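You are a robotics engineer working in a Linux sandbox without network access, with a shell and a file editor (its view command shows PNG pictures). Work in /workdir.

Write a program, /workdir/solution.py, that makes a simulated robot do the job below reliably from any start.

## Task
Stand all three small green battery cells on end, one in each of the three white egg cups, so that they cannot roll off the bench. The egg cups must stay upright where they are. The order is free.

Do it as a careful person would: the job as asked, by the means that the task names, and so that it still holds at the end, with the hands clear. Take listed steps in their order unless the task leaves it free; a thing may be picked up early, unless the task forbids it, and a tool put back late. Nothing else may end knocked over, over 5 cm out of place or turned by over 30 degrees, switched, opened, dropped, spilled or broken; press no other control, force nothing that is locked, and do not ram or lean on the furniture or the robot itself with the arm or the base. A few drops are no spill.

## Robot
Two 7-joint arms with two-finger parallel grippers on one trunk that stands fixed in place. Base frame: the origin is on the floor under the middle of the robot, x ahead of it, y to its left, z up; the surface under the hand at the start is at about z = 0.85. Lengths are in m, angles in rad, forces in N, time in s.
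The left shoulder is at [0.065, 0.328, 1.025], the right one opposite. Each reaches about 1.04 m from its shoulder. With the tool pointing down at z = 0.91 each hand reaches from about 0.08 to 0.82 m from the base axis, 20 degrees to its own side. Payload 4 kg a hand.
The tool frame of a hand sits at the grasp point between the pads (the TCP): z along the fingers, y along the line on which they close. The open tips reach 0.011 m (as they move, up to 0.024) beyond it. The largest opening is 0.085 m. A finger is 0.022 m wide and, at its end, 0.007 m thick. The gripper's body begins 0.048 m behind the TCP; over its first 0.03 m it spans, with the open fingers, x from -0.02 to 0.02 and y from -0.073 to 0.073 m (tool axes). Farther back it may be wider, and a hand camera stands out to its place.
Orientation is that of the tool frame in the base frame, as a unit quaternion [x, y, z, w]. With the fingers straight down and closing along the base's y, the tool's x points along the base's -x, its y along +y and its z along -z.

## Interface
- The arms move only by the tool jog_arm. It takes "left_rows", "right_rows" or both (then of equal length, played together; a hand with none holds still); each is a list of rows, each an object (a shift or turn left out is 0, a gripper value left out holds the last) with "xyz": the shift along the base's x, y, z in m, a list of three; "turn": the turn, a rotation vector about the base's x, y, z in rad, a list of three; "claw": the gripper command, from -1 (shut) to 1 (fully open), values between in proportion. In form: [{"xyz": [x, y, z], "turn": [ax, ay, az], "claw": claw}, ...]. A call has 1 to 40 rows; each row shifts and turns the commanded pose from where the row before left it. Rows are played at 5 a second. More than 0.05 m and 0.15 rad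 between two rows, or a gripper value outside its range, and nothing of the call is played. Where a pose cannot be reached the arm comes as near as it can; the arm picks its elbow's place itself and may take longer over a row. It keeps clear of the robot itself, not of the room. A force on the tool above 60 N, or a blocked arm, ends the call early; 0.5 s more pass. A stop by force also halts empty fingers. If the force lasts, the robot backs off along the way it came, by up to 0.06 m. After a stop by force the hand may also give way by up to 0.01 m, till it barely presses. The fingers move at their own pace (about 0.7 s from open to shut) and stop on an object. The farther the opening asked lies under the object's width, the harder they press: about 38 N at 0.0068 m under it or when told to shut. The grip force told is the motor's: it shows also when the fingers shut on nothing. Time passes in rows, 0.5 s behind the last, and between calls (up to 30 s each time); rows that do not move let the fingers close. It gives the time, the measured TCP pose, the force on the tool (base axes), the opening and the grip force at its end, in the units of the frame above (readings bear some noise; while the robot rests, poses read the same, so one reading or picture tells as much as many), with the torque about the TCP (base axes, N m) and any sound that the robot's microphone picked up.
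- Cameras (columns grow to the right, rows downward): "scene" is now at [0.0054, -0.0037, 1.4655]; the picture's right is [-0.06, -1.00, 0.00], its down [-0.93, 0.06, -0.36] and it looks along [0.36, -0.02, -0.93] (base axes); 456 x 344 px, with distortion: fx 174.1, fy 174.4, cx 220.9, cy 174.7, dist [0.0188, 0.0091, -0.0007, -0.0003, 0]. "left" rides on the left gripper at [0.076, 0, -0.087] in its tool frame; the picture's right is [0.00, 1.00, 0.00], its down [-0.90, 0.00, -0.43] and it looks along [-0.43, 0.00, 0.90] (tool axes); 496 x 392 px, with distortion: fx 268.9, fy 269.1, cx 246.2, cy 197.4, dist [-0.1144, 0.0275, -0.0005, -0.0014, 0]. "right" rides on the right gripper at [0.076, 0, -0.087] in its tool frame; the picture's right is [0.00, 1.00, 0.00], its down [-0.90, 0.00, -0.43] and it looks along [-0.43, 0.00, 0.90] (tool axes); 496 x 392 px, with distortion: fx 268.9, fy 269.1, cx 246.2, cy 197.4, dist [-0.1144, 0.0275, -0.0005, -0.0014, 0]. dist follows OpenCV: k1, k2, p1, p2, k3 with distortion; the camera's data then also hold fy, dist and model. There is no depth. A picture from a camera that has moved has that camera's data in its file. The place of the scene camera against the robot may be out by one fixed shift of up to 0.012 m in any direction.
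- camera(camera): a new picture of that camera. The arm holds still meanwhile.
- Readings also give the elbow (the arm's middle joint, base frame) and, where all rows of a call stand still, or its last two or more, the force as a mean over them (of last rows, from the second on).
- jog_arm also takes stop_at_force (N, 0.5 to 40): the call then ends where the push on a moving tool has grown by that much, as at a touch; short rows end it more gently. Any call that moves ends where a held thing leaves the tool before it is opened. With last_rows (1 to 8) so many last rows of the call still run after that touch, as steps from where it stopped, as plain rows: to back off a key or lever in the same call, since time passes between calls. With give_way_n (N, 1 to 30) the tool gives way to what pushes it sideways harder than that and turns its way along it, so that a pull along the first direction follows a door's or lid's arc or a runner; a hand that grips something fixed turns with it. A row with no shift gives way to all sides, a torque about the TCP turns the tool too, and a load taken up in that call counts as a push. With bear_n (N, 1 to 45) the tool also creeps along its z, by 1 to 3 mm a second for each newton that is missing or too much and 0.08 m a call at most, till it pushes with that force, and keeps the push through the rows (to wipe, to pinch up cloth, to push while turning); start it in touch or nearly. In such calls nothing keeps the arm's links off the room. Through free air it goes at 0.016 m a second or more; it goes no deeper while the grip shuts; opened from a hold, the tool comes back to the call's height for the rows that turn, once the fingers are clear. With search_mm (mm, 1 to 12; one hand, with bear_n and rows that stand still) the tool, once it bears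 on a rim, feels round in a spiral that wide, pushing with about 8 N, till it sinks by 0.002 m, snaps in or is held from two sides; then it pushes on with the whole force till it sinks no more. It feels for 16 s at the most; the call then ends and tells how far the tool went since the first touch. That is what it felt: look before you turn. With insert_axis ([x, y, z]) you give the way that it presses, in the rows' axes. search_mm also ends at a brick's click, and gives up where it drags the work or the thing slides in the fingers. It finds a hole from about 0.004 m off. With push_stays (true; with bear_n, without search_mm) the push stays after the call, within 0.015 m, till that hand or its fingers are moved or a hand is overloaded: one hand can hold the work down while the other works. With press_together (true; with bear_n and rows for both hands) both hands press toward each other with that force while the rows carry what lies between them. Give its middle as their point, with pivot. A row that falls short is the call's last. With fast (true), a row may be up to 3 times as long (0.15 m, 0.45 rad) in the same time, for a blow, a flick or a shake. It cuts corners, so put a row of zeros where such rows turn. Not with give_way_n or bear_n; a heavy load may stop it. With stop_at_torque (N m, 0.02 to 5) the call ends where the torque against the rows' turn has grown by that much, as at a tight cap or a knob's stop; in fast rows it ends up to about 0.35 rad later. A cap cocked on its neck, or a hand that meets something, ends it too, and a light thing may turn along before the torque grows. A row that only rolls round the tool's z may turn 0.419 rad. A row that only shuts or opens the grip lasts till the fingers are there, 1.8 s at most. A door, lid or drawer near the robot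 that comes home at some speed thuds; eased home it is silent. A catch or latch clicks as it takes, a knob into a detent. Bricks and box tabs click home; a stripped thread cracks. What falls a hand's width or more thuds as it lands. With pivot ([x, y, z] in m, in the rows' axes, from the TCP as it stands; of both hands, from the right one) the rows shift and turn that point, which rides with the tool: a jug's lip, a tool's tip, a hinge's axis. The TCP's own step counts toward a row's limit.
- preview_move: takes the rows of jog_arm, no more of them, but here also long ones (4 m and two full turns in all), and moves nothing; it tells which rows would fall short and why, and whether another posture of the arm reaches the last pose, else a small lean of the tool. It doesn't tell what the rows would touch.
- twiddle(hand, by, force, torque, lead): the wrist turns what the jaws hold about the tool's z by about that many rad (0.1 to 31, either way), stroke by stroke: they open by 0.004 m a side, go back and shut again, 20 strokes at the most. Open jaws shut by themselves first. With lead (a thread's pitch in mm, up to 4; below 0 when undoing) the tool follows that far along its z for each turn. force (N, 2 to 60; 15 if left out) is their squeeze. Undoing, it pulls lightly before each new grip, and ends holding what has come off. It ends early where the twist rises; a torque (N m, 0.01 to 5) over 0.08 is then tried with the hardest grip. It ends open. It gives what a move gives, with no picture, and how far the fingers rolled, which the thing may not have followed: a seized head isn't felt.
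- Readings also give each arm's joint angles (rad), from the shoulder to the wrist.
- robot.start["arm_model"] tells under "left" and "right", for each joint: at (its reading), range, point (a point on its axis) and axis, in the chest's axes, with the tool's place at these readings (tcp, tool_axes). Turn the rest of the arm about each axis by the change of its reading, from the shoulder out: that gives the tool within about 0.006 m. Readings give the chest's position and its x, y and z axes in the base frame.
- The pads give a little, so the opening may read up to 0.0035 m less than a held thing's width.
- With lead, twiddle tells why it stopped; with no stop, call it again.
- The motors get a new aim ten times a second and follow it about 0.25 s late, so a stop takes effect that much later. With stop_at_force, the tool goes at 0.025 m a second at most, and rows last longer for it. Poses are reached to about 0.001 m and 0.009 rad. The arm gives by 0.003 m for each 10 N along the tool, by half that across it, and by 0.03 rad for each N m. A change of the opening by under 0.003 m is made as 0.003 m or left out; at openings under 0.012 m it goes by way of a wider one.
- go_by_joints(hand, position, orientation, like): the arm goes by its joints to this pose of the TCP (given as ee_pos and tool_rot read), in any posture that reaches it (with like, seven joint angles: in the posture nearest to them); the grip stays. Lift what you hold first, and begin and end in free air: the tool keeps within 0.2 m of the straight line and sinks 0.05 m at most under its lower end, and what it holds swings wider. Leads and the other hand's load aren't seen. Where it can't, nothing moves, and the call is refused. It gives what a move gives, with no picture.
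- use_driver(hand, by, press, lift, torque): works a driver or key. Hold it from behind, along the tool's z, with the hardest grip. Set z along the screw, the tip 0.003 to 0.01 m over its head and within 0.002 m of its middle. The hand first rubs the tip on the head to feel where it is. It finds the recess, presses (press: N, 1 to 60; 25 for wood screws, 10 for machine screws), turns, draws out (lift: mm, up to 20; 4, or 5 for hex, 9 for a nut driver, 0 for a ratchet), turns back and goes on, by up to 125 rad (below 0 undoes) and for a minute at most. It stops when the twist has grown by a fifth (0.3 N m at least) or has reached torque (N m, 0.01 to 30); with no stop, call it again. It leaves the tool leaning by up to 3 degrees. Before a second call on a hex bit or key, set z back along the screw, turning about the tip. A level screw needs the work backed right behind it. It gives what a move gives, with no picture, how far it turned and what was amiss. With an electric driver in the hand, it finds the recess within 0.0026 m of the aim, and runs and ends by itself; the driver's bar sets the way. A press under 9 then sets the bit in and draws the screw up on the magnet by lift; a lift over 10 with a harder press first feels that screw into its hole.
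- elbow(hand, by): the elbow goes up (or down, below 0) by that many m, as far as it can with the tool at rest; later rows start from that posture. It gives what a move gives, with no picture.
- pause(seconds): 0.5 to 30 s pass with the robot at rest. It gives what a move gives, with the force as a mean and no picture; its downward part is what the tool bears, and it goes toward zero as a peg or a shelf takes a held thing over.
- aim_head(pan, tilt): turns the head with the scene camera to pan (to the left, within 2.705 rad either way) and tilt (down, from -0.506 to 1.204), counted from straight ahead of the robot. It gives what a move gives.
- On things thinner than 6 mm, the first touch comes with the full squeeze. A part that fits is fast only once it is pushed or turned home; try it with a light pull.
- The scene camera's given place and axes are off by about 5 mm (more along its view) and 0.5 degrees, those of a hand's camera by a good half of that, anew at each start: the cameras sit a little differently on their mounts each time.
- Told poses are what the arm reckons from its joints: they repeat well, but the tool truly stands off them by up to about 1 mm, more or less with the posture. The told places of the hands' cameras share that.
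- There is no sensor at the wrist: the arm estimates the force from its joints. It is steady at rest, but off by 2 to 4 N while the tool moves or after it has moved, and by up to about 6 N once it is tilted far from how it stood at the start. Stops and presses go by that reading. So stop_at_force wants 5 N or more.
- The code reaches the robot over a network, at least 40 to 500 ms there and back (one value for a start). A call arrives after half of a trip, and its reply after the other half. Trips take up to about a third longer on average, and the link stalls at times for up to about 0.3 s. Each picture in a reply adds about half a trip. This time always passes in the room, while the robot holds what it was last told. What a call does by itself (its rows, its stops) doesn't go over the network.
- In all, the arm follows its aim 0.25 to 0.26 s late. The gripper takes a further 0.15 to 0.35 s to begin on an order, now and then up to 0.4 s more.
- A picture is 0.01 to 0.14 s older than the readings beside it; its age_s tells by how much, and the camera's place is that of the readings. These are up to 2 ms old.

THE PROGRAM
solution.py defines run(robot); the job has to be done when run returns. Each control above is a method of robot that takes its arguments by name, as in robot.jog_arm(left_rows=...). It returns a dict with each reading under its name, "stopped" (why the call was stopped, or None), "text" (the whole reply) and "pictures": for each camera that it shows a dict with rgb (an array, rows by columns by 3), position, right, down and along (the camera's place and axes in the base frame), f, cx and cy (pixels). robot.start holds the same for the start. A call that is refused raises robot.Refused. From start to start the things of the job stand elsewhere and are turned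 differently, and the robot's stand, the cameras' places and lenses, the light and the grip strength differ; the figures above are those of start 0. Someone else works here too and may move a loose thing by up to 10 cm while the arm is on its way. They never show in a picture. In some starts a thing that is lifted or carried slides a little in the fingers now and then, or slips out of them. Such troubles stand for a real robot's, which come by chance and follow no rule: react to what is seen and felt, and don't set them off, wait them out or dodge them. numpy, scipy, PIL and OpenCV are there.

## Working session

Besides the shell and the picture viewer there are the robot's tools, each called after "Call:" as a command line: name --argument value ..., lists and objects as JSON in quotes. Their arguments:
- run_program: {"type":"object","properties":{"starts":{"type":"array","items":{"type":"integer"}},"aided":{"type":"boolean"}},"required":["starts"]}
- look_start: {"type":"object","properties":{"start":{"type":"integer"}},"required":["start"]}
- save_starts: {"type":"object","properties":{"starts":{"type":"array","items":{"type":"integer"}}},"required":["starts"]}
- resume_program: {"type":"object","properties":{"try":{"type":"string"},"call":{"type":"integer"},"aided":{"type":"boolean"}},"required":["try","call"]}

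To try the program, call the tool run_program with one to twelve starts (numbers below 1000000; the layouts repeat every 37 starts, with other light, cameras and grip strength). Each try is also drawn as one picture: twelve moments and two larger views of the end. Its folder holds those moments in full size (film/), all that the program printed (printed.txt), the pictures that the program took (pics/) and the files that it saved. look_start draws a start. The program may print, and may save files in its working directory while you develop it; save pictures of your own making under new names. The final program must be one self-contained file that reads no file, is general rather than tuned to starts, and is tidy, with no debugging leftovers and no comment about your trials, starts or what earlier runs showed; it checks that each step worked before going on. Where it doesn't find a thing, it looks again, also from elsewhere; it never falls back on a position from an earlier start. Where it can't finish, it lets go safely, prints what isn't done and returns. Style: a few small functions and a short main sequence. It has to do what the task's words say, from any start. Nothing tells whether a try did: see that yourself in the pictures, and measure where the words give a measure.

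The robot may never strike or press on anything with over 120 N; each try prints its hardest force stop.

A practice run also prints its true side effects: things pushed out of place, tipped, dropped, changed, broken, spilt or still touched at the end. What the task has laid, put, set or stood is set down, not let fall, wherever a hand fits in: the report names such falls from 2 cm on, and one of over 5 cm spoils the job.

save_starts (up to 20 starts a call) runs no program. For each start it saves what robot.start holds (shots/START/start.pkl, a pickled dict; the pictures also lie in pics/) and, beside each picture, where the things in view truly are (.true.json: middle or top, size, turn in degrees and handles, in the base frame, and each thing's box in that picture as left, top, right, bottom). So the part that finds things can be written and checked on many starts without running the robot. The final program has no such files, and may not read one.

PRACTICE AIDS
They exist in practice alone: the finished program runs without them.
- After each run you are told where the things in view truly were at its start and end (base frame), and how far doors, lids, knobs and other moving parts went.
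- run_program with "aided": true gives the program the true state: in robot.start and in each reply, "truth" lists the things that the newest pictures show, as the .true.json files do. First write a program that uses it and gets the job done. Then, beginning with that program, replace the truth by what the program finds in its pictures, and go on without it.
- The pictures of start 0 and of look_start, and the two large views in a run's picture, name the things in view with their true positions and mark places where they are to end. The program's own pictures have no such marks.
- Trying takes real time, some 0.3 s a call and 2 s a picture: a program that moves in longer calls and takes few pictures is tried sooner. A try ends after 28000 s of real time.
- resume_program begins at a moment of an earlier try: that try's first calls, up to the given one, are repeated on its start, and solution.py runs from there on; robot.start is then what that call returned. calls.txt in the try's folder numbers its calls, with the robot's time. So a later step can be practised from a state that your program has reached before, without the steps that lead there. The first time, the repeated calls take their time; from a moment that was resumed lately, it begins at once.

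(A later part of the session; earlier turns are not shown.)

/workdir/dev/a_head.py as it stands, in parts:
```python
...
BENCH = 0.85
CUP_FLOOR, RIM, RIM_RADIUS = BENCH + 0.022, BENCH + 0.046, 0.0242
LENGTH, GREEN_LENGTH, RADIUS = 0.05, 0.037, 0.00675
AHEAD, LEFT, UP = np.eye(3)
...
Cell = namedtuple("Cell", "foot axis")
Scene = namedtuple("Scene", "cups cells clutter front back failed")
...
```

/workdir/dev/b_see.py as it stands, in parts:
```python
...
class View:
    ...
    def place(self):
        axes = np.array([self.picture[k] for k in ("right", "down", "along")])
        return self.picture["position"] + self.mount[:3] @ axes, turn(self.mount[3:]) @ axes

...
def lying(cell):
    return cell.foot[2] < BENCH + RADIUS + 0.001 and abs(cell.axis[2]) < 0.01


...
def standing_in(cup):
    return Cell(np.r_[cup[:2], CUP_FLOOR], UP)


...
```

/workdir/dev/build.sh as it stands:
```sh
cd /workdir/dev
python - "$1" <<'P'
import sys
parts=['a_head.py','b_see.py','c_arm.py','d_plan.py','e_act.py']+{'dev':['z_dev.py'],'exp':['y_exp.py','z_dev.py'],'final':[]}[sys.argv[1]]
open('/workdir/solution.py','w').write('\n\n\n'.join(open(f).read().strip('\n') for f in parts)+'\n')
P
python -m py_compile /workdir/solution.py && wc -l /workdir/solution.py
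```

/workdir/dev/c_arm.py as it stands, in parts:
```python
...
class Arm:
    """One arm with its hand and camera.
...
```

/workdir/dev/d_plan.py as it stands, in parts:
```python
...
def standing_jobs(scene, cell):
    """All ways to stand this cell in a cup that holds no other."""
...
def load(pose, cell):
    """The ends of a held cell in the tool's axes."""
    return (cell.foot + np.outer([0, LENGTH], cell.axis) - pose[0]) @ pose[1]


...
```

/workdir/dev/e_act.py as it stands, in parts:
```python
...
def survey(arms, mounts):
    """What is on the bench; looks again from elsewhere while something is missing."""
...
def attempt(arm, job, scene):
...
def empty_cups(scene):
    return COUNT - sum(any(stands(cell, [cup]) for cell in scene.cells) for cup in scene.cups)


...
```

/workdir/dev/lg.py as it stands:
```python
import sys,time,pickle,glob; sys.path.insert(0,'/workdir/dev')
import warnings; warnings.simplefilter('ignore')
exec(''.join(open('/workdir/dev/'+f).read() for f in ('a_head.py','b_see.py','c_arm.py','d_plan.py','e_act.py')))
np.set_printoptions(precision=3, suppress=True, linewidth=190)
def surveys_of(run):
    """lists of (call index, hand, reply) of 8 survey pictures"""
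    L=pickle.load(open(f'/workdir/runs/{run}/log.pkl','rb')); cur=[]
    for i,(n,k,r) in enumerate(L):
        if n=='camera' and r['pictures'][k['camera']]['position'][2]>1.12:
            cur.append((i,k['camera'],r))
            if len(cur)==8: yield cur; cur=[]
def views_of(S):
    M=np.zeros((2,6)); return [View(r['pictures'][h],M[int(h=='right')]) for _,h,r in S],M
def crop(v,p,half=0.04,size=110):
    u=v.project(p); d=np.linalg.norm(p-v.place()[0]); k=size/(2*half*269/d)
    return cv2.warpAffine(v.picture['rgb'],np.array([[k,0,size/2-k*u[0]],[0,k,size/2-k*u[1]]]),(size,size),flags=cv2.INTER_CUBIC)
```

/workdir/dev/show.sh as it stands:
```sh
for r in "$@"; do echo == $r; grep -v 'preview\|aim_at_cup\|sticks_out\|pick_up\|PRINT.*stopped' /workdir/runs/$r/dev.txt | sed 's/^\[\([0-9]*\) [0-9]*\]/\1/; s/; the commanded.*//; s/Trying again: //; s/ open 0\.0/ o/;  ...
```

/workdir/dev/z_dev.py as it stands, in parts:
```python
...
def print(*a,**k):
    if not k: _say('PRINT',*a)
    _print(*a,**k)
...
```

```bash
cd /workdir/dev; bash show.sh 018_start27; cp y_exp.py y_exp_old.py; cat > y_exp.py <<'P'
_plan0, _K = plan, [0]
def plan(arms, scene):
    _K[0] += 1
    if _K[0] == 1:
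        cell = [c for c in scene.cells if lying(c)][0]
        job = min((j for j in standing_jobs(scene, cell) if j.place[1][1, 2] < -0.8 and abs(j.place[1][0, 2]) < 0.05), key=lambda j: j.cost)
        return arms[0], job
    return _plan0(arms[:1] if _K[0] < 4 else arms, scene)
P
bash build.sh exp
```

```text
== 018_start27

16 survey b198 414,-63,897@0/90 383,251,897@0/90 335,-30,857@180/0
17 plan right 0.5 UP o24 335,-30,857@180/0 tilt 35 az 180 -> 338,-371,897@0/90 az 89 in 10 [-0.3] [1.9]
48 survey b198 414,-64,897@0/90 340,-371,897@0/90 384,251,897@0/90
48 PRINT All cells stand in their cups.
48 end real 131

1019 /workdir/solution.py
```

Call:
resume_program --try "014_start27" --call 90

```text
start 27: the program ran to its end; ended at 341 s after 47 calls; force stops 0; side effects: none; picture: runs/019_start27/film.png
truly, at the start (base frame, m): rechargeable cell middle [0.274, 0.196, 0.857], turned -82.0 degrees; egg cup top [0.385, 0.252, 0.872], turned 58.0 degrees; rechargeable cell middle [0.331, 0.028, 0.857], turned -147.0 degrees; egg cup top [0.418, -0.063, 0.872], turned -172.0 degrees; rechargeable cell middle [0.248, -0.043, 0.857], turned 138.0 degrees; egg cup top [0.339, -0.371, 0.872], turned 163.0 degrees; fruit dryer switch middle [0.481, 0.2, 1.132], turned to -0.0 degrees (shut 0.0, open 36.0); churn lid middle [0.547, -0.09, 1.006], turned to -0.0 degrees (shut 0.0, open 100.0); churn beater middle [0.55, -0.104, 0.95], turned to -0.0 degrees (shut 0.0, open 360.0); churn crank middle [0.55, -0.191, 0.914], turned to -0.0 degrees (shut 0.0, open 360.0); egg cup middle [0.418, -0.063, 0.873], turned -172.0 degrees; butter churn middle [0.55, -0.09, 0.925], turned -90.0 degrees; fruit dryer door middle [0.483, 0.297,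 0.985], turned to 0.0 degrees (shut 0.0, open 120.0); rubber bung middle [0.3, -0.31, 0.865], turned -90.0 degrees; egg cup middle [0.339, -0.371, 0.873], turned 163.0 degrees; egg cup middle [0.385, 0.252, 0.873], turned 58.0 degrees
truly, at the end (base frame, m): rechargeable cell middle [0.383, 0.25, 0.897], turned 89.0 degrees; egg cup top [0.385, 0.252, 0.872], turned 58.0 degrees; rechargeable cell middle [0.417, -0.063, 0.897], turned 91.0 degrees; egg cup top [0.418, -0.063, 0.872], turned -172.0 degrees; rechargeable cell middle [0.338, -0.37, 0.897], turned -1.0 degrees; egg cup top [0.339, -0.371, 0.872], turned 163.0 degrees; apple ring middle [0.31, 0.49, 0.854], turned -90.0 degrees; new-laid egg middle [0.363, -0.692, 0.891], turned -90.0 degrees; stand mixer beater middle [0.54, -0.47, 0.981], turned to 0.0 degrees (shut 0.0, open 180.0); apple ring middle [0.31, 0.412, 0.854], turned -90.0 degrees; new-laid egg middle [0.417, -0.692, 0.891], turned -90.0 degrees; mixer bowl middle [0.54, -0.488, 0.966], turned -90.0 degrees; new-laid egg middle [0.363, -0.744, 0.891], turned -90.0 degrees; egg cup middle [0.339, -0.371, 0.873], turned 163.0 degrees; new-laid egg middle [0.417, -0.744, 0.891], turned -90.0 degrees; stand mixer head middle [0.621, -0.47, 1.136], turned to 0.0 degrees (shut 0.0, open 50.0)
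truly, parts that move: fruit dryer switch turns from 0 (shut) to 36 (open) degrees: -0 at the start, -0 to -0 on the way, -0 at the end; churn lid turns from 0 (shut) to 100 (open) degrees: -0 at the start, -0 to -0 on the way, -0 at the end; churn beater turns from 0 (shut) to 360 (open) degrees: -0 at the start, -0 to -0 on the way, -0 at the end; churn crank turns from 0 (shut) to 360 (open) degrees: -0 at the start, -0 to -0 on the way, -0 at the end; fruit dryer door turns from 0 (shut) to 120 (open) degrees: 0 at the start, 0 to 0 on the way, 0 at the end; stand mixer beater turns from 0 (shut) to 180 (open) degrees: 0 at the start, 0 to 0 on the way, 0 at the end; fruit dryer upper tray slides from 0 (shut) to 200 (open) mm: 0 at the start, 0 to 0 on the way, 0 at the end; stand mixer head turns from 0 (shut) to 50 (open) degrees: 0 at the start, 0 to 0 on the way, 0 at the end
All cells stand in their cups.
```

```bash
cd /workdir/dev; bash show.sh 019_start27; python - <<'P'
import pickle,numpy as np
L=pickle.load(open('/workdir/runs/019_start27/log.pkl','rb'))
for i in range(15,33):
    n,k,r=L[i]
    if 'left_elbow' in r and n!='camera': print(i+1,n,len(k.get('left_rows',[])),np.round(r['left_elbow'],2),np.round(r['left_joint angles'],1))
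    elif n!='camera': print(i+1,n,r)
P
```

```text
== 019_start27

16 survey b198 414,-63,897@0/90 383,251,897@0/90 335,-30,857@179/0
16 plan left 0.5 UP o24 335,-30,857@179/0 tilt 35 az 179 -> 338,-371,897@0/90 az 89 in 10 [0.1] [3.3]
47 survey b198 338,-371,897@0/90 414,-64,897@0/90 383,251,897@0/90
47 PRINT All cells stand in their cups.
47 end real 146

16 jog_arm 29 [0.05 0.33 1.45] [-0.3 -0.   0.5  1.6  0.   1.6 -0. ]
17 jog_arm 1 [0.05 0.33 1.45] [-0.3 -0.   0.5  1.6  0.   1.6 -0. ]
18 jog_arm 14 [-0.06  0.15  1.39] [-1.1 -0.5 -2.1  2.   0.1  0.6 -1.2]
19 preview_move {'stopped': None, 'every row is in reach': '', 'pictures': {}}
21 jog_arm 1 [-0.06  0.15  1.39] [-1.1 -0.5 -2.1  1.9  0.1  0.6 -1.2]
22 jog_arm 21 [-0.02  0.1   1.37] [-1.3 -0.6 -2.4  2.1  0.4  0.4 -1.6]
23 jog_arm 1 [-0.02  0.1   1.37] [-1.3 -0.6 -2.4  2.1  0.4  0.4 -1.6]
24 jog_arm 16 [-0.01  0.17  1.41] [-1.3 -0.4 -2.4  1.9  0.4  0.7 -1.5]
25 jog_arm 20 [0.13 0.06 1.34] [-1.9 -0.7 -2.6  1.5 -1.7  0.8 -1.3]
27 jog_arm 1 [0.13 0.06 1.34] [-1.9 -0.7 -2.6  1.6 -1.7  0.8 -1.3]
28 jog_arm 22 [0.14 0.03 1.31] [-1.9 -0.8 -2.6  1.6 -1.9  0.8 -1.1]
29 jog_arm 1 [0.14 0.03 1.31] [-1.9 -0.8 -2.6  1.6 -1.9  0.8 -1.1]
30 jog_arm 3 [0.12 0.06 1.34] [-1.9 -0.7 -2.6  1.5 -1.7  0.8 -1.3]
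31 jog_arm 21 [-0.03  0.53  1.39] [-1.9  0.6 -1.9  1.6  0.5  1.7 -0.7]
32 elbow 0 [0.02 0.37 1.44] [-2.2  0.2 -1.6  1.6  0.2  1.6 -0.2]
33 go_by_joints 0 [0.06 0.33 1.45] [-1.1  0.  -0.3  1.6 -0.   1.6  0. ]
```

```bash
cd /workdir/dev; cat > y_exp.py <<'P'
def run(robot):
    mounts = np.zeros((2, 6))
    arms = [Arm(robot, name, mount) for name, mount in zip(("left", "right"), mounts)]
    cups=[np.array([.385,.252,RIM]),np.array([.418,-.063,RIM]),np.array([.339,-.371,RIM])]
    cell=Cell(np.array([.335,-.03,BENCH+RADIUS])+.025*AHEAD,-AHEAD)
    scene=Scene(cups,[standing_in(cups[0]),standing_in(cups[1]),cell],np.array([[.3,-.31,.88]]),.23,.428,[])
    job = min((j for j in standing_jobs(scene, cell) if j.place[1][1, 2] < -0.8 and abs(j.place[1][0, 2]) < 0.05), key=lambda j: j.cost)
    attempt(arms[0], job, scene)
    for _ in range(3):
        scene = survey(arms, mounts)._replace(back=scene.back, failed=scene.failed)
        if not empty_cups(scene): break
        attempt(*plan(arms[:1], scene), scene)
P
bash build.sh exp
```

```text
1023 /workdir/solution.py
```

Call:
resume_program --try "014_start27" --call 107

```text
start 27: the program ran to its end; ended at 390 s after 52 calls; force stops 0; side effects: none; picture: runs/020_start27/film.png
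truly, at the start (base frame, m): rechargeable cell middle [0.274, 0.196, 0.857], turned -82.0 degrees; egg cup top [0.385, 0.252, 0.872], turned 58.0 degrees; rechargeable cell middle [0.331, 0.028, 0.857], turned -147.0 degrees; egg cup top [0.418, -0.063, 0.872], turned -172.0 degrees; rechargeable cell middle [0.248, -0.043, 0.857], turned 138.0 degrees; egg cup top [0.339, -0.371, 0.872], turned 163.0 degrees; fruit dryer switch middle [0.481, 0.2, 1.132], turned to -0.0 degrees (shut 0.0, open 36.0); churn lid middle [0.547, -0.09, 1.006], turned to -0.0 degrees (shut 0.0, open 100.0); churn beater middle [0.55, -0.104, 0.95], turned to -0.0 degrees (shut 0.0, open 360.0); churn crank middle [0.55, -0.191, 0.914], turned to -0.0 degrees (shut 0.0, open 360.0); egg cup middle [0.418, -0.063, 0.873], turned -172.0 degrees; butter churn middle [0.55, -0.09, 0.925], turned -90.0 degrees; fruit dryer door middle [0.483, 0.297, 0.985], turned to 0.0 degrees (shut 0.0, open 120.0); rubber bung middle [0.3, -0.31, 0.865], turned -90.0 degrees; egg cup middle [0.339, -0.371, 0.873], turned 163.0 degrees; egg cup middle [0.385, 0.252, 0.873], turned 58.0 degrees
truly, at the end (base frame, m): rechargeable cell middle [0.383, 0.25, 0.897], turned 89.0 degrees; egg cup top [0.385, 0.252, 0.872], turned 58.0 degrees; rechargeable cell middle [0.417, -0.063, 0.897], turned 91.0 degrees; egg cup top [0.418, -0.063, 0.872], turned -172.0 degrees; rechargeable cell middle [0.336, -0.372, 0.897], turned 29.0 degrees; egg cup top [0.339, -0.371, 0.872], turned 163.0 degrees; apple ring middle [0.31, 0.49, 0.854], turned -90.0 degrees; new-laid egg middle [0.363, -0.692, 0.891], turned -90.0 degrees; apple ring middle [0.31, 0.412, 0.854], turned -90.0 degrees; stand mixer beater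 middle [0.54, -0.47, 0.981], turned to 0.0 degrees (shut 0.0, open 180.0); new-laid egg middle [0.417, -0.692, 0.891], turned -90.0 degrees; mixer bowl middle [0.54, -0.488, 0.966], turned -90.0 degrees; new-laid egg middle [0.363, -0.744, 0.891], turned -90.0 degrees; egg cup middle [0.339, -0.371, 0.873], turned 163.0 degrees; new-laid egg middle [0.417, -0.744, 0.891], turned -90.0 degrees; stand mixer head middle [0.621, -0.47, 1.136], turned to 0.0 degrees (shut 0.0, open 50.0)
truly, parts that move: fruit dryer switch turns from 0 (shut) to 36 (open) degrees: -0 at the start, -0 to -0 on the way, -0 at the end; churn lid turns from 0 (shut) to 100 (open) degrees: -0 at the start, -0 to -0 on the way, -0 at the end; churn beater turns from 0 (shut) to 360 (open) degrees: -0 at the start, -0 to -0 on the way, -0 at the end; churn crank turns from 0 (shut) to 360 (open) degrees: -0 at the start, -0 to -0 on the way, -0 at the end; fruit dryer door turns from 0 (shut) to 120 (open) degrees: 0 at the start, 0 to 0 on the way, 0 at the end; stand mixer beater turns from 0 (shut) to 180 (open) degrees: 0 at the start, 0 to 0 on the way, 0 at the end; fruit dryer upper tray slides from 0 (shut) to 200 (open) mm: 0 at the start, 0 to 0 on the way, 0 at the end; stand mixer head turns from 0 (shut) to 50 (open) degrees: 0 at the start, 0 to 0 on the way, 0 at the end
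Trying again: the arm's posture over the cell leaves no free way on
```

```bash
cd /workdir/dev; bash show.sh 020_start27; python - <<'P'
import pickle,numpy as np
L=pickle.load(open('/workdir/runs/020_start27/log.pkl','rb'))
print([ (i+1,tuple(np.round(r['left_elbow'],2).tolist())) for i,(n,k,r) in enumerate(L) if 'left_elbow' in r and n!='camera' and r['left_elbow'][0]>.15])
P
```

```text
== 020_start27

2 PRINT the arm's posture over the leaves no free way on
19 survey b197 414,-63,897@0/90 383,251,897@0/90 335,-30,857@179/0
20 plan left 0.5 UP o24 335,-30,857@179/0 tilt 35 az 179 -> 339,-371,897@0/90 az 120 in 10 [-0.6] [2.0]
52 survey b197 336,-373,897@0/90 414,-63,897@0/90 383,251,897@0/90
52 end real 158

[(1, (0.25, 0.21, 1.38)), (2, (0.25, 0.21, 1.38)), (3, (0.25, 0.21, 1.38)), (4, (0.25, 0.22, 1.39)), (22, (0.24, 0.21, 1.38)), (25, (0.24, 0.21, 1.38)), (26, (0.27, 0.16, 1.34)), (27, (0.27, 0.16, 1.34)), (28, (0.25, 0.22, 1.38)), (29, (0.32, 0.13, 1.29)), (31, (0.32, 0.13, 1.29)), (32, (0.33, 0.1, 1.25)), (33, (0.33, 0.1, 1.25)), (34, (0.31, 0.13, 1.3))]
```

```bash
cd /workdir/dev; bash build.sh final; cp ../solution.py final_v2.py; bash build.sh dev
```

```text
952 /workdir/solution.py
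1009 /workdir/solution.py
```

Call:
run_program --starts '[64,95,118,119,122,124,128,134]' --aided true

```text
start 64: the program ran to its end; ended at 284 s after 138 calls; force stops 0; side effects: none; picture: runs/021_start64/film.png
truly, at the start (base frame, m): rechargeable cell middle [0.274, 0.196, 0.857], turned -82.0 degrees; egg cup top [0.385, 0.252, 0.872], turned 57.0 degrees; rechargeable cell middle [0.331, 0.028, 0.857], turned -147.0 degrees; egg cup top [0.418, -0.063, 0.872], turned -173.0 degrees; rechargeable cell middle [0.248, -0.043, 0.857], turned 138.0 degrees; egg cup top [0.339, -0.371, 0.872], turned 163.0 degrees; churn lid middle [0.547, -0.09, 1.006], turned to -0.0 degrees (shut 0.0, open 100.0); fruit dryer door middle [0.483, 0.297, 0.985], turned to 0.0 degrees (shut 0.0, open 120.0); churn beater middle [0.55, -0.104, 0.95], turned to -0.0 degrees (shut 0.0, open 360.0); churn crank middle [0.55, -0.191, 0.914], turned to -0.0 degrees (shut 0.0, open 360.0); egg cup middle [0.385, 0.252, 0.873], turned 57.0 degrees; fruit dryer upper tray middle [0.635, 0.3, 1.044], slid to 0.0 (shut 0.0, open 0.2); fruit dryer middle [0.64, 0.3, 1.005], turned -90.0 degrees; egg cup middle [0.418, -0.063, 0.873], turned -173.0 degrees; butter churn middle [0.55, -0.09, 0.925], turned -90.0 degrees; fruit dryer middle tray middle [0.635, 0.3, 0.974], slid to 0.0 (shut 0.0, open 0.2)
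truly, at the end (base frame, m): rechargeable cell middle [0.384, 0.252, 0.897], turned 90.0 degrees; egg cup top [0.385, 0.252, 0.872], turned 57.0 degrees; rechargeable cell middle [0.416, -0.063, 0.897], turned 90.0 degrees; egg cup top [0.418, -0.063, 0.872], turned -173.0 degrees; rechargeable cell middle [0.338, -0.367, 0.897], turned 1.0 degrees; egg cup top [0.339, -0.371, 0.872], turned 163.0 degrees; freshly filled cherry jar middle [0.3, 0.7, 0.907], turned -90.0 degrees; apple ring middle [0.31, 0.49, 0.854], turned -90.0 degrees; new-laid egg middle [0.363, -0.692, 0.891], turned -90.0 degrees; apple ring middle [0.31, 0.412, 0.854], turned -90.0 degrees; stand mixer beater middle [0.54, -0.47, 0.981], turned to 0.0 degrees (shut 0.0, open 180.0); new-laid egg middle [0.417, -0.692, 0.891], turned -90.0 degrees; mixer bowl middle [0.54, -0.488, 0.966], turned -90.0 degrees; new-laid egg middle [0.363, -0.744, 0.891], turned -90.0 degrees; egg cup middle [0.339, -0.371, 0.873], turned 163.0 degrees; new-laid egg middle [0.417, -0.744, 0.891], turned -90.0 degrees
truly, parts that move: churn lid turns from 0 (shut) to 100 (open) degrees: -0 at the start, -0 to -0 on the way, -0 at the end; fruit dryer door turns from 0 (shut) to 120 (open) degrees: 0 at the start, 0 to 0 on the way, 0 at the end; churn beater turns from 0 (shut) to 360 (open) degrees: -0 at the start, -0 to -0 on the way, -0 at the end; churn crank turns from 0 (shut) to 360 (open) degrees: -0 at the start, -0 to -0 on the way, -0 at the end; fruit dryer upper tray slides from 0 (shut) to 200 (open) mm: 0 at the start, 0 to 0 on the way, 0 at the end; fruit dryer middle tray slides from 0 (shut) to 200 (open) mm: 0 at the start, 0 to 0 on the way, 0 at the end; stand mixer beater turns from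 0 (shut) to 180 (open) degrees: 0 at the start, 0 to 0 on the way, 0 at the end; fruit dryer switch turns from 0 (shut) to 36 (open) degrees: -0 at the start, -0 to -0 on the way, -0 at the end
All cells stand in their cups.

start 95: the program ran to its end; ended at 466 s after 233 calls; force stops 0; side effects: none; picture: runs/021_start95/film.png
truly, at the start (base frame, m): rechargeable cell middle [0.486, 0.215, 0.857], turned 58.0 degrees; egg cup top [0.458, 0.143, 0.872], turned 89.0 degrees; rechargeable cell middle [0.434, -0.05, 0.857], turned -176.0 degrees; egg cup top [0.373, 0.009, 0.872], turned -136.0 degrees; rechargeable cell middle [0.518, -0.09, 0.857], turned -164.0 degrees; egg cup top [0.473, -0.392, 0.872], turned 86.0 degrees; churn lid middle [0.647, -0.09, 1.006], turned to -0.0 degrees (shut 0.0, open 100.0); rubber bung middle [0.4, -0.31, 0.865], turned -90.0 degrees; churn beater middle [0.65, -0.104, 0.95], turned to -0.0 degrees (shut 0.0, open 360.0); churn crank middle [0.65, -0.191, 0.914], turned to -0.0 degrees (shut 0.0, open 360.0); egg cup middle [0.373, 0.009, 0.873], turned -136.0 degrees; egg cup middle [0.458, 0.143, 0.873], turned 89.0 degrees; egg cup middle [0.473, -0.392, 0.873], turned 86.0 degrees; butter churn middle [0.65, -0.09, 0.925], turned -90.0 degrees; fruit dryer door middle [0.583, 0.297, 0.985], turned to 0.0 degrees (shut 0.0, open 120.0); apple ring middle [0.41, 0.256, 0.854], turned -90.0 degrees
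truly, at the end (base frame, m): rechargeable cell middle [0.455, 0.144, 0.897], turned 45.0 degrees; egg cup top [0.458, 0.143, 0.872], turned 89.0 degrees; rechargeable cell middle [0.372, 0.009, 0.897], turned -165.0 degrees; egg cup top [0.373, 0.009, 0.872], turned -136.0 degrees; rechargeable cell middle [0.473, -0.392, 0.897], turned 135.0 degrees; egg cup top [0.473, -0.392, 0.872], turned 86.0 degrees; freshly filled cherry jar middle [0.4, 0.7, 0.907], turned -90.0 degrees; apple ring middle [0.41, 0.49, 0.854], turned -90.0 degrees; new-laid egg middle [0.463, -0.692, 0.891], turned -90.0 degrees; apple ring middle [0.41, 0.412, 0.854], turned -90.0 degrees; new-laid egg middle [0.463, -0.744, 0.891], turned -90.0 degrees; egg cup middle [0.473, -0.392, 0.873], turned 86.0 degrees; new-laid egg middle [0.517, -0.692, 0.891], turned -90.0 degrees; apple ring middle [0.41, 0.334, 0.854], turned -90.0 degrees; rubber bung middle [0.4, -0.31, 0.865], turned -90.0 degrees; new-laid egg middle [0.517, -0.744, 0.891], turned -90.0 degrees
truly, parts that move: churn lid turns from 0 (shut) to 100 (open) degrees: -0 at the start, -0 to -0 on the way, -0 at the end; churn beater turns from 0 (shut) to 360 (open) degrees: -0 at the start, -0 to -0 on the way, -0 at the end; churn crank turns from 0 (shut) to 360 (open) degrees: -0 at the start, -0 to -0 on the way, -0 at the end; fruit dryer door turns from 0 (shut) to 120 (open) degrees: 0 at the start, 0 to 0 on the way, 0 at the end; stand mixer beater turns from 0 (shut) to 180 (open) degrees: 0 at the start, 0 to 0 on the way, 0 at the end; fruit dryer middle tray slides from 0 (shut) to 200 (open) mm: 0 at the start, 0 to 0 on the way, 0 at the end; fruit dryer lower tray slides from 0 (shut) to 200 (open) mm: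 0 at the start, 0 to 0 on the way, 0 at the end; fruit dryer upper tray slides from 0 (shut) to 200 (open) mm: 0 at the start, 0 to 0 on the way, 0 at the end
Trying again: the fingers did not close on the cell
All cells stand in their cups.

start 118: the program ran to its end; ended at 561 s after 261 calls; force stops 0; side effects: none; picture: runs/021_start118/film.png
truly, at the start (base frame, m): rechargeable cell middle [0.389, 0.18, 0.857], turned 33.0 degrees; egg cup top [0.37, 0.1, 0.872], turned 47.0 degrees; rechargeable cell middle [0.354, -0.008, 0.857], turned 78.0 degrees; egg cup top [0.402, -0.06, 0.872], turned 167.0 degrees; rechargeable cell middle [0.414, -0.184, 0.857], turned -97.0 degrees; egg cup top [0.437, -0.27, 0.872], turned 96.0 degrees; fruit dryer switch middle [0.531, 0.25, 1.132], turned to -0.0 degrees (shut 0.0, open 36.0); churn lid middle [0.597, -0.04, 1.006], turned to -0.0 degrees (shut 0.0, open 100.0); fruit dryer door middle [0.533, 0.347, 0.985], turned to 0.0 degrees (shut 0.0, open 120.0); egg cup middle [0.37, 0.1, 0.873], turned 47.0 degrees; egg cup middle [0.437, -0.27, 0.873], turned 96.0 degrees; churn beater middle [0.6, -0.054, 0.95], turned to -0.0 degrees (shut 0.0, open 360.0); rubber bung middle [0.35, -0.26, 0.865], turned -90.0 degrees; stand mixer beater middle [0.59, -0.42, 0.981], turned to 0.0 degrees (shut 0.0, open 180.0); apple ring middle [0.36, 0.306, 0.854], turned -90.0 degrees; egg cup middle [0.402, -0.06, 0.873], turned 167.0 degrees
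truly, at the end (base frame, m): rechargeable cell middle [0.368, 0.1, 0.897], turned 104.0 degrees; egg cup top [0.37, 0.1, 0.872], turned 47.0 degrees; rechargeable cell middle [0.401, -0.059, 0.897], turned 91.0 degrees; egg cup top [0.402, -0.06, 0.872], turned 167.0 degrees; rechargeable cell middle [0.442, -0.269, 0.897], turned 91.0 degrees; egg cup top [0.437, -0.27, 0.872], turned 96.0 degrees; apple ring middle [0.36, 0.54, 0.854], turned -90.0 degrees; new-laid egg middle [0.413, -0.642, 0.891], turned -90.0 degrees; apple ring middle [0.36, 0.462, 0.854], turned -90.0 degrees; freshly filled cherry jar middle [0.35, 0.75, 0.907], turned -90.0 degrees; new-laid egg middle [0.413, -0.694, 0.891], turned -90.0 degrees; new-laid egg middle [0.467, -0.642, 0.891], turned -90.0 degrees; apple ring middle [0.36, 0.384, 0.854], turned -90.0 degrees; new-laid egg middle [0.467, -0.694, 0.891], turned -90.0 degrees; new-laid egg middle [0.413, -0.746, 0.891], turned -90.0 degrees; fruit dryer door middle [0.533, 0.347, 0.985], turned to 0.0 degrees (shut 0.0, open 120.0)
truly, parts that move: fruit dryer switch turns from 0 (shut) to 36 (open) degrees: -0 at the start, -0 to -0 on the way, -0 at the end; churn lid turns from 0 (shut) to 100 (open) degrees: -0 at the start, -0 to -0 on the way, -0 at the end; fruit dryer door turns from 0 (shut) to 120 (open) degrees: 0 at the start, 0 to 0 on the way, 0 at the end; churn beater turns from 0 (shut) to 360 (open) degrees: -0 at the start, -0 to -0 on the way, -0 at the end; stand mixer beater turns from 0 (shut) to 180 (open) degrees: 0 at the start, 0 to 0 on the way, 0 at the end; stand mixer head turns from 0 (shut) to 50 (open) degrees: 0 at the start, 0 to 0 on the way, 0 at the end; churn crank turns from 0 (shut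) to 360 (open) degrees: -0 at the start, -0 to -0 on the way, -0 at the end; fruit dryer middle tray slides from 0 (shut) to 200 (open) mm: 0 at the start, 0 to 0 on the way, 0 at the end
Trying again: the fingers did not close on the cell
Trying again: stopped in row 9 (left hand): the held thing left the tool; the commanded pose is now the measured one
All cells stand in their cups.

start 119: the program ran to its end; ended at 388 s after 172 calls; force stops 0; side effects: none; picture: runs/021_start119/film.png
truly, at the start (base frame, m): rechargeable cell middle [0.47, 0.333, 0.857], turned 156.0 degrees; egg cup top [0.5, 0.236, 0.872], turned 152.0 degrees; rechargeable cell middle [0.401, -0.069, 0.857], turned 73.0 degrees; egg cup top [0.514, -0.018, 0.872], turned -28.0 degrees; rechargeable cell middle [0.383, -0.123, 0.857], turned -165.0 degrees; egg cup top [0.468, -0.362, 0.872], turned -36.0 degrees; rubber bung middle [0.4, -0.26, 0.865], turned -90.0 degrees; egg cup middle [0.468, -0.362, 0.873], turned -36.0 degrees; churn lid middle [0.647, -0.04, 1.006], turned to -0.0 degrees (shut 0.0, open 100.0); churn crank middle [0.65, -0.141, 0.914], turned to -0.0 degrees (shut 0.0, open 360.0); churn beater middle [0.65, -0.054, 0.95], turned to -0.0 degrees (shut 0.0, open 360.0); egg cup middle [0.514, -0.018, 0.873], turned -28.0 degrees; stand mixer beater middle [0.64, -0.42, 0.981], turned to 0.0 degrees (shut 0.0, open 180.0); mixer bowl middle [0.64, -0.438, 0.966], turned -90.0 degrees; egg cup middle [0.5, 0.236, 0.873], turned 152.0 degrees; apple ring middle [0.41, 0.306, 0.854], turned -90.0 degrees
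truly, at the end (base frame, m): rechargeable cell middle [0.5, 0.236, 0.897], turned 105.0 degrees; egg cup top [0.5, 0.236, 0.872], turned 152.0 degrees; rechargeable cell middle [0.513, -0.019, 0.897], turned 91.0 degrees; egg cup top [0.514, -0.018, 0.872], turned -28.0 degrees; rechargeable cell middle [0.467, -0.363, 0.897], turned 148.0 degrees; egg cup top [0.468, -0.362, 0.872], turned -36.0 degrees; apple ring middle [0.41, 0.54, 0.854], turned -90.0 degrees; new-laid egg middle [0.463, -0.642, 0.891], turned -90.0 degrees; apple ring middle [0.41, 0.462, 0.854], turned -90.0 degrees; freshly filled cherry jar middle [0.4, 0.75, 0.907], turned -90.0 degrees; new-laid egg middle [0.463, -0.694, 0.891], turned -90.0 degrees; apple ring middle [0.41, 0.384, 0.854], turned -90.0 degrees; new-laid egg middle [0.517, -0.642, 0.891], turned -90.0 degrees; new-laid egg middle [0.463, -0.746, 0.891], turned -90.0 degrees; new-laid egg middle [0.517, -0.694, 0.891], turned -90.0 degrees; egg cup middle [0.468, -0.362, 0.873], turned -36.0 degrees
truly, parts that move: churn lid turns from 0 (shut) to 100 (open) degrees: -0 at the start, -0 to -0 on the way, -0 at the end; churn crank turns from 0 (shut) to 360 (open) degrees: -0 at the start, -0 to -0 on the way, -0 at the end; churn beater turns from 0 (shut) to 360 (open) degrees: -0 at the start, -0 to -0 on the way, -0 at the end; stand mixer beater turns from 0 (shut) to 180 (open) degrees: 0 at the start, 0 to 0 on the way, 0 at the end; stand mixer head turns from 0 (shut) to 50 (open) degrees: 0 at the start, 0 to 0 on the way, 0 at the end; fruit dryer door turns from 0 (shut) to 120 (open) degrees: 0 at the start, 0 to 0 on the way, 0 at the end; fruit dryer switch turns from 0 (shut) to 36 (open) degrees: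 -0 at the start, -0 to -0 on the way, -0 at the end; fruit dryer middle tray slides from 0 (shut) to 200 (open) mm: 0 at the start, 0 to 0 on the way, 0 at the end
All cells stand in their cups.

start 122: the program ran to its end; ended at 529 s after 248 calls; force stops 0; side effects: none; picture: runs/021_start122/film.png
truly, at the start (base frame, m): rechargeable cell middle [0.366, 0.18, 0.857], turned 23.0 degrees; egg cup top [0.406, 0.249, 0.872], turned -158.0 degrees; rechargeable cell middle [0.345, 0.04, 0.857], turned 19.0 degrees; egg cup top [0.402, -0.014, 0.872], turned -12.0 degrees; rechargeable cell middle [0.341, -0.092, 0.857], turned -60.0 degrees; egg cup top [0.272, -0.059, 0.872], turned -176.0 degrees; churn lid middle [0.547, 0.01, 1.006], turned to -0.0 degrees (shut 0.0, open 100.0); churn beater middle [0.55, -0.004, 0.95], turned to -0.0 degrees (shut 0.0, open 360.0); egg cup middle [0.402, -0.014, 0.873], turned -12.0 degrees; churn crank middle [0.55, -0.091, 0.914], turned to -0.0 degrees (shut 0.0, open 360.0); egg cup middle [0.272, -0.059, 0.873], turned -176.0 degrees; rubber bung middle [0.3, -0.21, 0.865], turned -90.0 degrees; fruit dryer door middle [0.483, 0.397, 0.985], turned to 0.0 degrees (shut 0.0, open 120.0); butter churn middle [0.55, 0.01, 0.925], turned -90.0 degrees; egg cup middle [0.406, 0.249, 0.873], turned -158.0 degrees; apple ring middle [0.31, 0.356, 0.854], turned -90.0 degrees
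truly, at the end (base frame, m): rechargeable cell middle [0.407, 0.25, 0.897], turned 91.0 degrees; egg cup top [0.406, 0.249, 0.872], turned -158.0 degrees; rechargeable cell middle [0.402, -0.015, 0.897], turned 61.0 degrees; egg cup top [0.402, -0.014, 0.872], turned -12.0 degrees; rechargeable cell middle [0.271, -0.057, 0.897], turned -164.0 degrees; egg cup top [0.272, -0.059, 0.872], turned -176.0 degrees; new-laid egg middle [0.363, -0.592, 0.891], turned -90.0 degrees; new-laid egg middle [0.363, -0.644, 0.891], turned -90.0 degrees; apple ring middle [0.31, 0.512, 0.854], turned -90.0 degrees; new-laid egg middle [0.417, -0.592, 0.891], turned -90.0 degrees; apple ring middle [0.31, 0.59, 0.854], turned -90.0 degrees; new-laid egg middle [0.417, -0.644, 0.891], turned -90.0 degrees; fruit dryer door middle [0.483, 0.397, 0.985], turned to 0.0 degrees (shut 0.0, open 120.0); new-laid egg middle [0.363, -0.696, 0.891], turned -90.0 degrees; apple ring middle [0.31, 0.434, 0.854], turned -90.0 degrees; new-laid egg middle [0.417, -0.696, 0.891], turned -90.0 degrees
truly, parts that move: churn lid turns from 0 (shut) to 100 (open) degrees: -0 at the start, -0 to -0 on the way, -0 at the end; churn beater turns from 0 (shut) to 360 (open) degrees: -0 at the start, -0 to -0 on the way, -0 at the end; churn crank turns from 0 (shut) to 360 (open) degrees: -0 at the start, -0 to -0 on the way, -0 at the end; fruit dryer door turns from 0 (shut) to 120 (open) degrees: 0 at the start, 0 to 0 on the way, 0 at the end; stand mixer beater turns from 0 (shut) to 180 (open) degrees: 0 at the start, 0 to 0 on the way, 0 at the end; stand mixer head turns from 0 (shut) to 50 (open) degrees: 0 at the start, 0 to 0 on the way, 0 at the end; fruit dryer upper tray slides from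 0 (shut) to 200 (open) mm: 0 at the start, 0 to 0 on the way, 0 at the end; fruit dryer switch turns from 0 (shut) to 36 (open) degrees: -0 at the start, -0 to -0 on the way, -0 at the end
Trying again: stopped in row 6 (right hand): the held thing left the tool; the commanded pose is now the measured one
All cells stand in their cups.

start 124: the program ran to its end; ended at 222 s after 111 calls; force stops 0; side effects: none; picture: runs/021_start124/film.png
truly, at the start (base frame, m): rechargeable cell middle [0.45, 0.258, 0.857], turned -28.0 degrees; egg cup top [0.306, 0.167, 0.872], turned 156.0 degrees; rechargeable cell middle [0.395, -0.035, 0.857], turned -89.0 degrees; egg cup top [0.469, 0.014, 0.872], turned -166.0 degrees; rechargeable cell middle [0.359, -0.07, 0.857], turned -77.0 degrees; egg cup top [0.419, -0.182, 0.872], turned 159.0 degrees; fruit dryer door middle [0.533, 0.347, 0.985], turned to 0.0 degrees (shut 0.0, open 120.0); churn lid middle [0.597, -0.04, 1.006], turned to -0.0 degrees (shut 0.0, open 100.0); egg cup middle [0.306, 0.167, 0.873], turned 156.0 degrees; apple ring middle [0.36, 0.306, 0.854], turned -90.0 degrees; egg cup middle [0.419, -0.182, 0.873], turned 159.0 degrees; fruit dryer upper tray middle [0.685, 0.35, 1.044], slid to 0.0 (shut 0.0, open 0.2); churn beater middle [0.6, -0.054, 0.95], turned to -0.0 degrees (shut 0.0, open 360.0); apple ring middle [0.36, 0.384, 0.854], turned -90.0 degrees; fruit dryer middle [0.69, 0.35, 1.005], turned -90.0 degrees; egg cup middle [0.469, 0.014, 0.873], turned -166.0 degrees
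truly, at the end (base frame, m): rechargeable cell middle [0.306, 0.167, 0.897], turned 119.0 degrees; egg cup top [0.306, 0.167, 0.872], turned 156.0 degrees; rechargeable cell middle [0.47, 0.016, 0.897], turned 90.0 degrees; egg cup top [0.469, 0.014, 0.872], turned -166.0 degrees; rechargeable cell middle [0.423, -0.182, 0.897], turned 90.0 degrees; egg cup top [0.419, -0.182, 0.872], turned 159.0 degrees; apple ring middle [0.36, 0.54, 0.854], turned -90.0 degrees; new-laid egg middle [0.413, -0.642, 0.891], turned -90.0 degrees; apple ring middle [0.36, 0.462, 0.854], turned -90.0 degrees; freshly filled cherry jar middle [0.35, 0.75, 0.907], turned -90.0 degrees; new-laid egg middle [0.413, -0.694, 0.891], turned -90.0 degrees; new-laid egg middle [0.467, -0.642, 0.891], turned -90.0 degrees; apple ring middle [0.36, 0.384, 0.854], turned -90.0 degrees; new-laid egg middle [0.467, -0.694, 0.891], turned -90.0 degrees; new-laid egg middle [0.413, -0.746, 0.891], turned -90.0 degrees; fruit dryer door middle [0.533, 0.347, 0.985], turned to 0.0 degrees (shut 0.0, open 120.0)
truly, parts that move: fruit dryer door turns from 0 (shut) to 120 (open) degrees: 0 at the start, 0 to 0 on the way, 0 at the end; churn lid turns from 0 (shut) to 100 (open) degrees: -0 at the start, -0 to -0 on the way, -0 at the end; fruit dryer upper tray slides from 0 (shut) to 200 (open) mm: 0 at the start, 0 to 0 on the way, 0 at the end; churn beater turns from 0 (shut) to 360 (open) degrees: -0 at the start, -0 to -0 on the way, -0 at the end; churn crank turns from 0 (shut) to 360 (open) degrees: -0 at the start, -0 to -0 on the way, -0 at the end; stand mixer beater turns from 0 (shut) to 180 (open) degrees: 0 at the start, 0 to 0 on the way, 0 at the end; stand mixer head turns from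 0 (shut) to 50 (open) degrees: 0 at the start, 0 to 0 on the way, 0 at the end; fruit dryer switch turns from 0 (shut) to 36 (open) degrees: -0 at the start, -0 to -0 on the way, -0 at the end
All cells stand in their cups.

start 128: the program ran to its end; ended at 507 s after 232 calls; force stops 0; side effects: none; picture: runs/021_start128/film.png
truly, at the start (base frame, m): rechargeable cell middle [0.426, 0.186, 0.857], turned 13.0 degrees; egg cup top [0.407, 0.111, 0.872], turned -128.0 degrees; rechargeable cell middle [0.422, -0.041, 0.857], turned 117.0 degrees; egg cup top [0.358, 0.029, 0.872], turned 40.0 degrees; rechargeable cell middle [0.414, -0.092, 0.857], turned 127.0 degrees; egg cup top [0.47, -0.379, 0.872], turned 127.0 degrees; egg cup middle [0.407, 0.111, 0.873], turned -128.0 degrees; rubber bung middle [0.4, -0.26, 0.865], turned -90.0 degrees; fruit dryer door middle [0.583, 0.347, 0.985], turned to 0.0 degrees (shut 0.0, open 120.0); egg cup middle [0.358, 0.029, 0.873], turned 40.0 degrees; apple ring middle [0.41, 0.306, 0.854], turned -90.0 degrees; churn lid middle [0.647, -0.04, 1.006], turned to -0.0 degrees (shut 0.0, open 100.0); egg cup middle [0.47, -0.379, 0.873], turned 127.0 degrees; churn crank middle [0.65, -0.141, 0.914], turned to -0.0 degrees (shut 0.0, open 360.0); churn beater middle [0.65, -0.054, 0.95], turned to -0.0 degrees (shut 0.0, open 360.0); apple ring middle [0.41, 0.384, 0.854], turned -90.0 degrees
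truly, at the end (base frame, m): rechargeable cell middle [0.406, 0.111, 0.897], turned 90.0 degrees; egg cup top [0.407, 0.111, 0.872], turned -128.0 degrees; rechargeable cell middle [0.36, 0.028, 0.897], turned 165.0 degrees; egg cup top [0.358, 0.029, 0.872], turned 40.0 degrees; rechargeable cell middle [0.468, -0.383, 0.897], turned 45.0 degrees; egg cup top [0.47, -0.379, 0.872], turned 127.0 degrees; apple ring middle [0.41, 0.54, 0.854], turned -90.0 degrees; new-laid egg middle [0.463, -0.642, 0.891], turned -90.0 degrees; apple ring middle [0.41, 0.462, 0.854], turned -90.0 degrees; freshly filled cherry jar middle [0.4, 0.75, 0.907], turned -90.0 degrees; new-laid egg middle [0.463, -0.694, 0.891], turned -90.0 degrees; apple ring middle [0.41, 0.384, 0.854], turned -90.0 degrees; new-laid egg middle [0.517, -0.642, 0.891], turned -90.0 degrees; new-laid egg middle [0.463, -0.746, 0.891], turned -90.0 degrees; new-laid egg middle [0.517, -0.694, 0.891], turned -90.0 degrees; egg cup middle [0.47, -0.379, 0.873], turned 127.0 degrees
truly, parts that move: fruit dryer door turns from 0 (shut) to 120 (open) degrees: 0 at the start, 0 to 0 on the way, 0 at the end; churn lid turns from 0 (shut) to 100 (open) degrees: -0 at the start, -0 to -0 on the way, -0 at the end; churn crank turns from 0 (shut) to 360 (open) degrees: -0 at the start, -0 to -0 on the way, -0 at the end; churn beater turns from 0 (shut) to 360 (open) degrees: -0 at the start, -0 to -0 on the way, -0 at the end; stand mixer beater turns from 0 (shut) to 180 (open) degrees: 0 at the start, 0 to 0 on the way, 0 at the end; fruit dryer switch turns from 0 (shut) to 36 (open) degrees: -0 at the start, -0 to -0 on the way, -0 at the end; fruit dryer middle tray slides from 0 (shut) to 200 (open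) mm: 0 at the start, 0 to 0 on the way, 0 at the end; fruit dryer lower tray slides from 0 (shut) to 200 (open) mm: 0 at the start, 0 to 0 on the way, 0 at the end
Trying again: the fingers did not close on the cell
All cells stand in their cups.

start 134: the program ran to its end; ended at 494 s after 230 calls; force stops 0; side effects: none; picture: runs/021_start134/film.png
truly, at the start (base frame, m): rechargeable cell middle [0.47, 0.256, 0.857], turned -27.0 degrees; egg cup top [0.395, 0.16, 0.872], turned -144.0 degrees; rechargeable cell middle [0.339, 0.035, 0.857], turned 1.0 degrees; egg cup top [0.45, -0.02, 0.872], turned -90.0 degrees; rechargeable cell middle [0.348, -0.14, 0.857], turned -59.0 degrees; egg cup top [0.344, -0.067, 0.872], turned 53.0 degrees; churn lid middle [0.597, -0.04, 1.006], turned to -0.0 degrees (shut 0.0, open 100.0); fruit dryer door middle [0.533, 0.347, 0.985], turned to 0.0 degrees (shut 0.0, open 120.0); churn beater middle [0.6, -0.054, 0.95], turned to -0.0 degrees (shut 0.0, open 360.0); churn crank middle [0.6, -0.141, 0.914], turned to -0.0 degrees (shut 0.0, open 360.0); egg cup middle [0.344, -0.067, 0.873], turned 53.0 degrees; egg cup middle [0.395, 0.16, 0.873], turned -144.0 degrees; egg cup middle [0.45, -0.02, 0.873], turned -90.0 degrees; rubber bung middle [0.35, -0.26, 0.865], turned -90.0 degrees; apple ring middle [0.36, 0.306, 0.854], turned -90.0 degrees; butter churn middle [0.6, -0.04, 0.925], turned -90.0 degrees
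truly, at the end (base frame, m): rechargeable cell middle [0.395, 0.16, 0.897], turned 91.0 degrees; egg cup top [0.395, 0.16, 0.872], turned -144.0 degrees; rechargeable cell middle [0.45, -0.018, 0.897], turned 91.0 degrees; egg cup top [0.45, -0.02, 0.872], turned -90.0 degrees; rechargeable cell middle [0.344, -0.067, 0.897], turned 105.0 degrees; egg cup top [0.344, -0.067, 0.872], turned 53.0 degrees; apple ring middle [0.36, 0.54, 0.854], turned -90.0 degrees; new-laid egg middle [0.413, -0.642, 0.891], turned -90.0 degrees; apple ring middle [0.36, 0.462, 0.854], turned -90.0 degrees; freshly filled cherry jar middle [0.35, 0.75, 0.907], turned -90.0 degrees; apple ring middle [0.36, 0.384, 0.854], turned -90.0 degrees; fruit dryer door middle [0.533, 0.347, 0.985], turned to 0.0 degrees (shut 0.0, open 120.0); nest egg tray middle [0.44, -0.72, 0.86], turned -90.0 degrees; stand mixer beater middle [0.59, -0.42, 0.981], turned to 0.0 degrees (shut 0.0, open 180.0); mixer bowl middle [0.59, -0.438, 0.966], turned -90.0 degrees; apple ring middle [0.36, 0.306, 0.854], turned -90.0 degrees
truly, parts that move: churn lid turns from 0 (shut) to 100 (open) degrees: -0 at the start, -0 to -0 on the way, -0 at the end; fruit dryer door turns from 0 (shut) to 120 (open) degrees: 0 at the start, 0 to 0 on the way, 0 at the end; churn beater turns from 0 (shut) to 360 (open) degrees: -0 at the start, -0 to -0 on the way, -0 at the end; churn crank turns from 0 (shut) to 360 (open) degrees: -0 at the start, -0 to -0 on the way, -0 at the end; stand mixer beater turns from 0 (shut) to 180 (open) degrees: 0 at the start, 0 to 0 on the way, 0 at the end; stand mixer head turns from 0 (shut) to 50 (open) degrees: 0 at the start, 0 to 0 on the way, 0 at the end; fruit dryer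 switch turns from 0 (shut) to 36 (open) degrees: -0 at the start, -0 to -0 on the way, -0 at the end; fruit dryer middle tray slides from 0 (shut) to 200 (open) mm: 0 at the start, 0 to 0 on the way, 0 at the end
Trying again: stopped in row 16 (left hand): the held thing left the tool; the commanded pose is now the measured one
Trying again: the fingers did not close on the cell
All cells stand in their cups.
```

```bash
cd /workdir/dev; export OMP_NUM_THREADS=1; python t_place.py 021 | awk -F'|' '{split($3,a," "); split($4,b," "); if (b[2]^2+b[3]^2>8) print}'; python t_elbow.py | sed -n 2,20p | grep '^021'; grep -h SOUND ../runs/021*/dev.txt | cut -c1-120 | sort | uniq -c | head -5
```

```text
021_118 242 l t46 aim-cup  0.0  0.0 | held-aim  4.6  0.7 | final-held  0.4  0.3 | final-cup  5.0  1.0 tilt 90 90 F [ 0. -1. -1.]
021_124 29 l t45 aim-cup -1.0 -0.0 | held-aim  1.1 -0.3 | final-held  3.9  0.4 | final-cup  4.0  0.0 tilt 98 90 F [-2.  0. -0.]
021_128 148 l t46 aim-cup  2.9 -2.8 | held-aim  0.1 -0.3 | final-held -1.5 -1.1 | final-cup  1.4 -4.2 tilt 90 90 F [-1. -0.  3.]
021_64 117 r t55 aim-cup -2.0 -1.0 | held-aim -1.8  0.0 | final-held -0.2 -0.0 | final-cup -4.0 -1.0 tilt 90 90 F [ 0. -0.  0.]
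021_95 151 r t45 aim-cup -1.4 -1.4 | held-aim -0.7  0.7 | final-held -0.7 -0.7 | final-cup -2.8 -1.4 tilt 90 90 F [0. 1. 1.]
021_start64 89 r dx 0.00 n21 c0.0 pred [ 0.32 -0.3   1.35] true [ 0.32 -0.3   1.35] j [ 0.16  0.7  -0.99  1.84  0.63  1.    1.73] tcp [ 0.33 -0.03  0.87]
021_start119 64 r dx 0.10 n21 c0.0 pred [ 0.42 -0.37  1.24] true [ 0.42 -0.37  1.24] j [-0.07  1.05 -1.38  1.64  1.    1.38  1.69] tcp [ 0.43 -0.06  0.88]
021_start95 33 l dx 0.10 n21 c0.0 pred [0.41 0.19 1.22] true [0.41 0.19 1.22] j [ 0.41  1.11 -1.2   1.14  0.95  1.46  1.72] tcp [ 0.43 -0.12  0.88]
```

```bash
cd /workdir/dev; bash build.sh final; cmp ../solution.py final_v2.py && echo same; awk 'length>120' ../solution.py | wc -l; grep -c 'truth\|pickle\|open(' ../solution.py
```

```text
952 /workdir/solution.py
same
0
0
```

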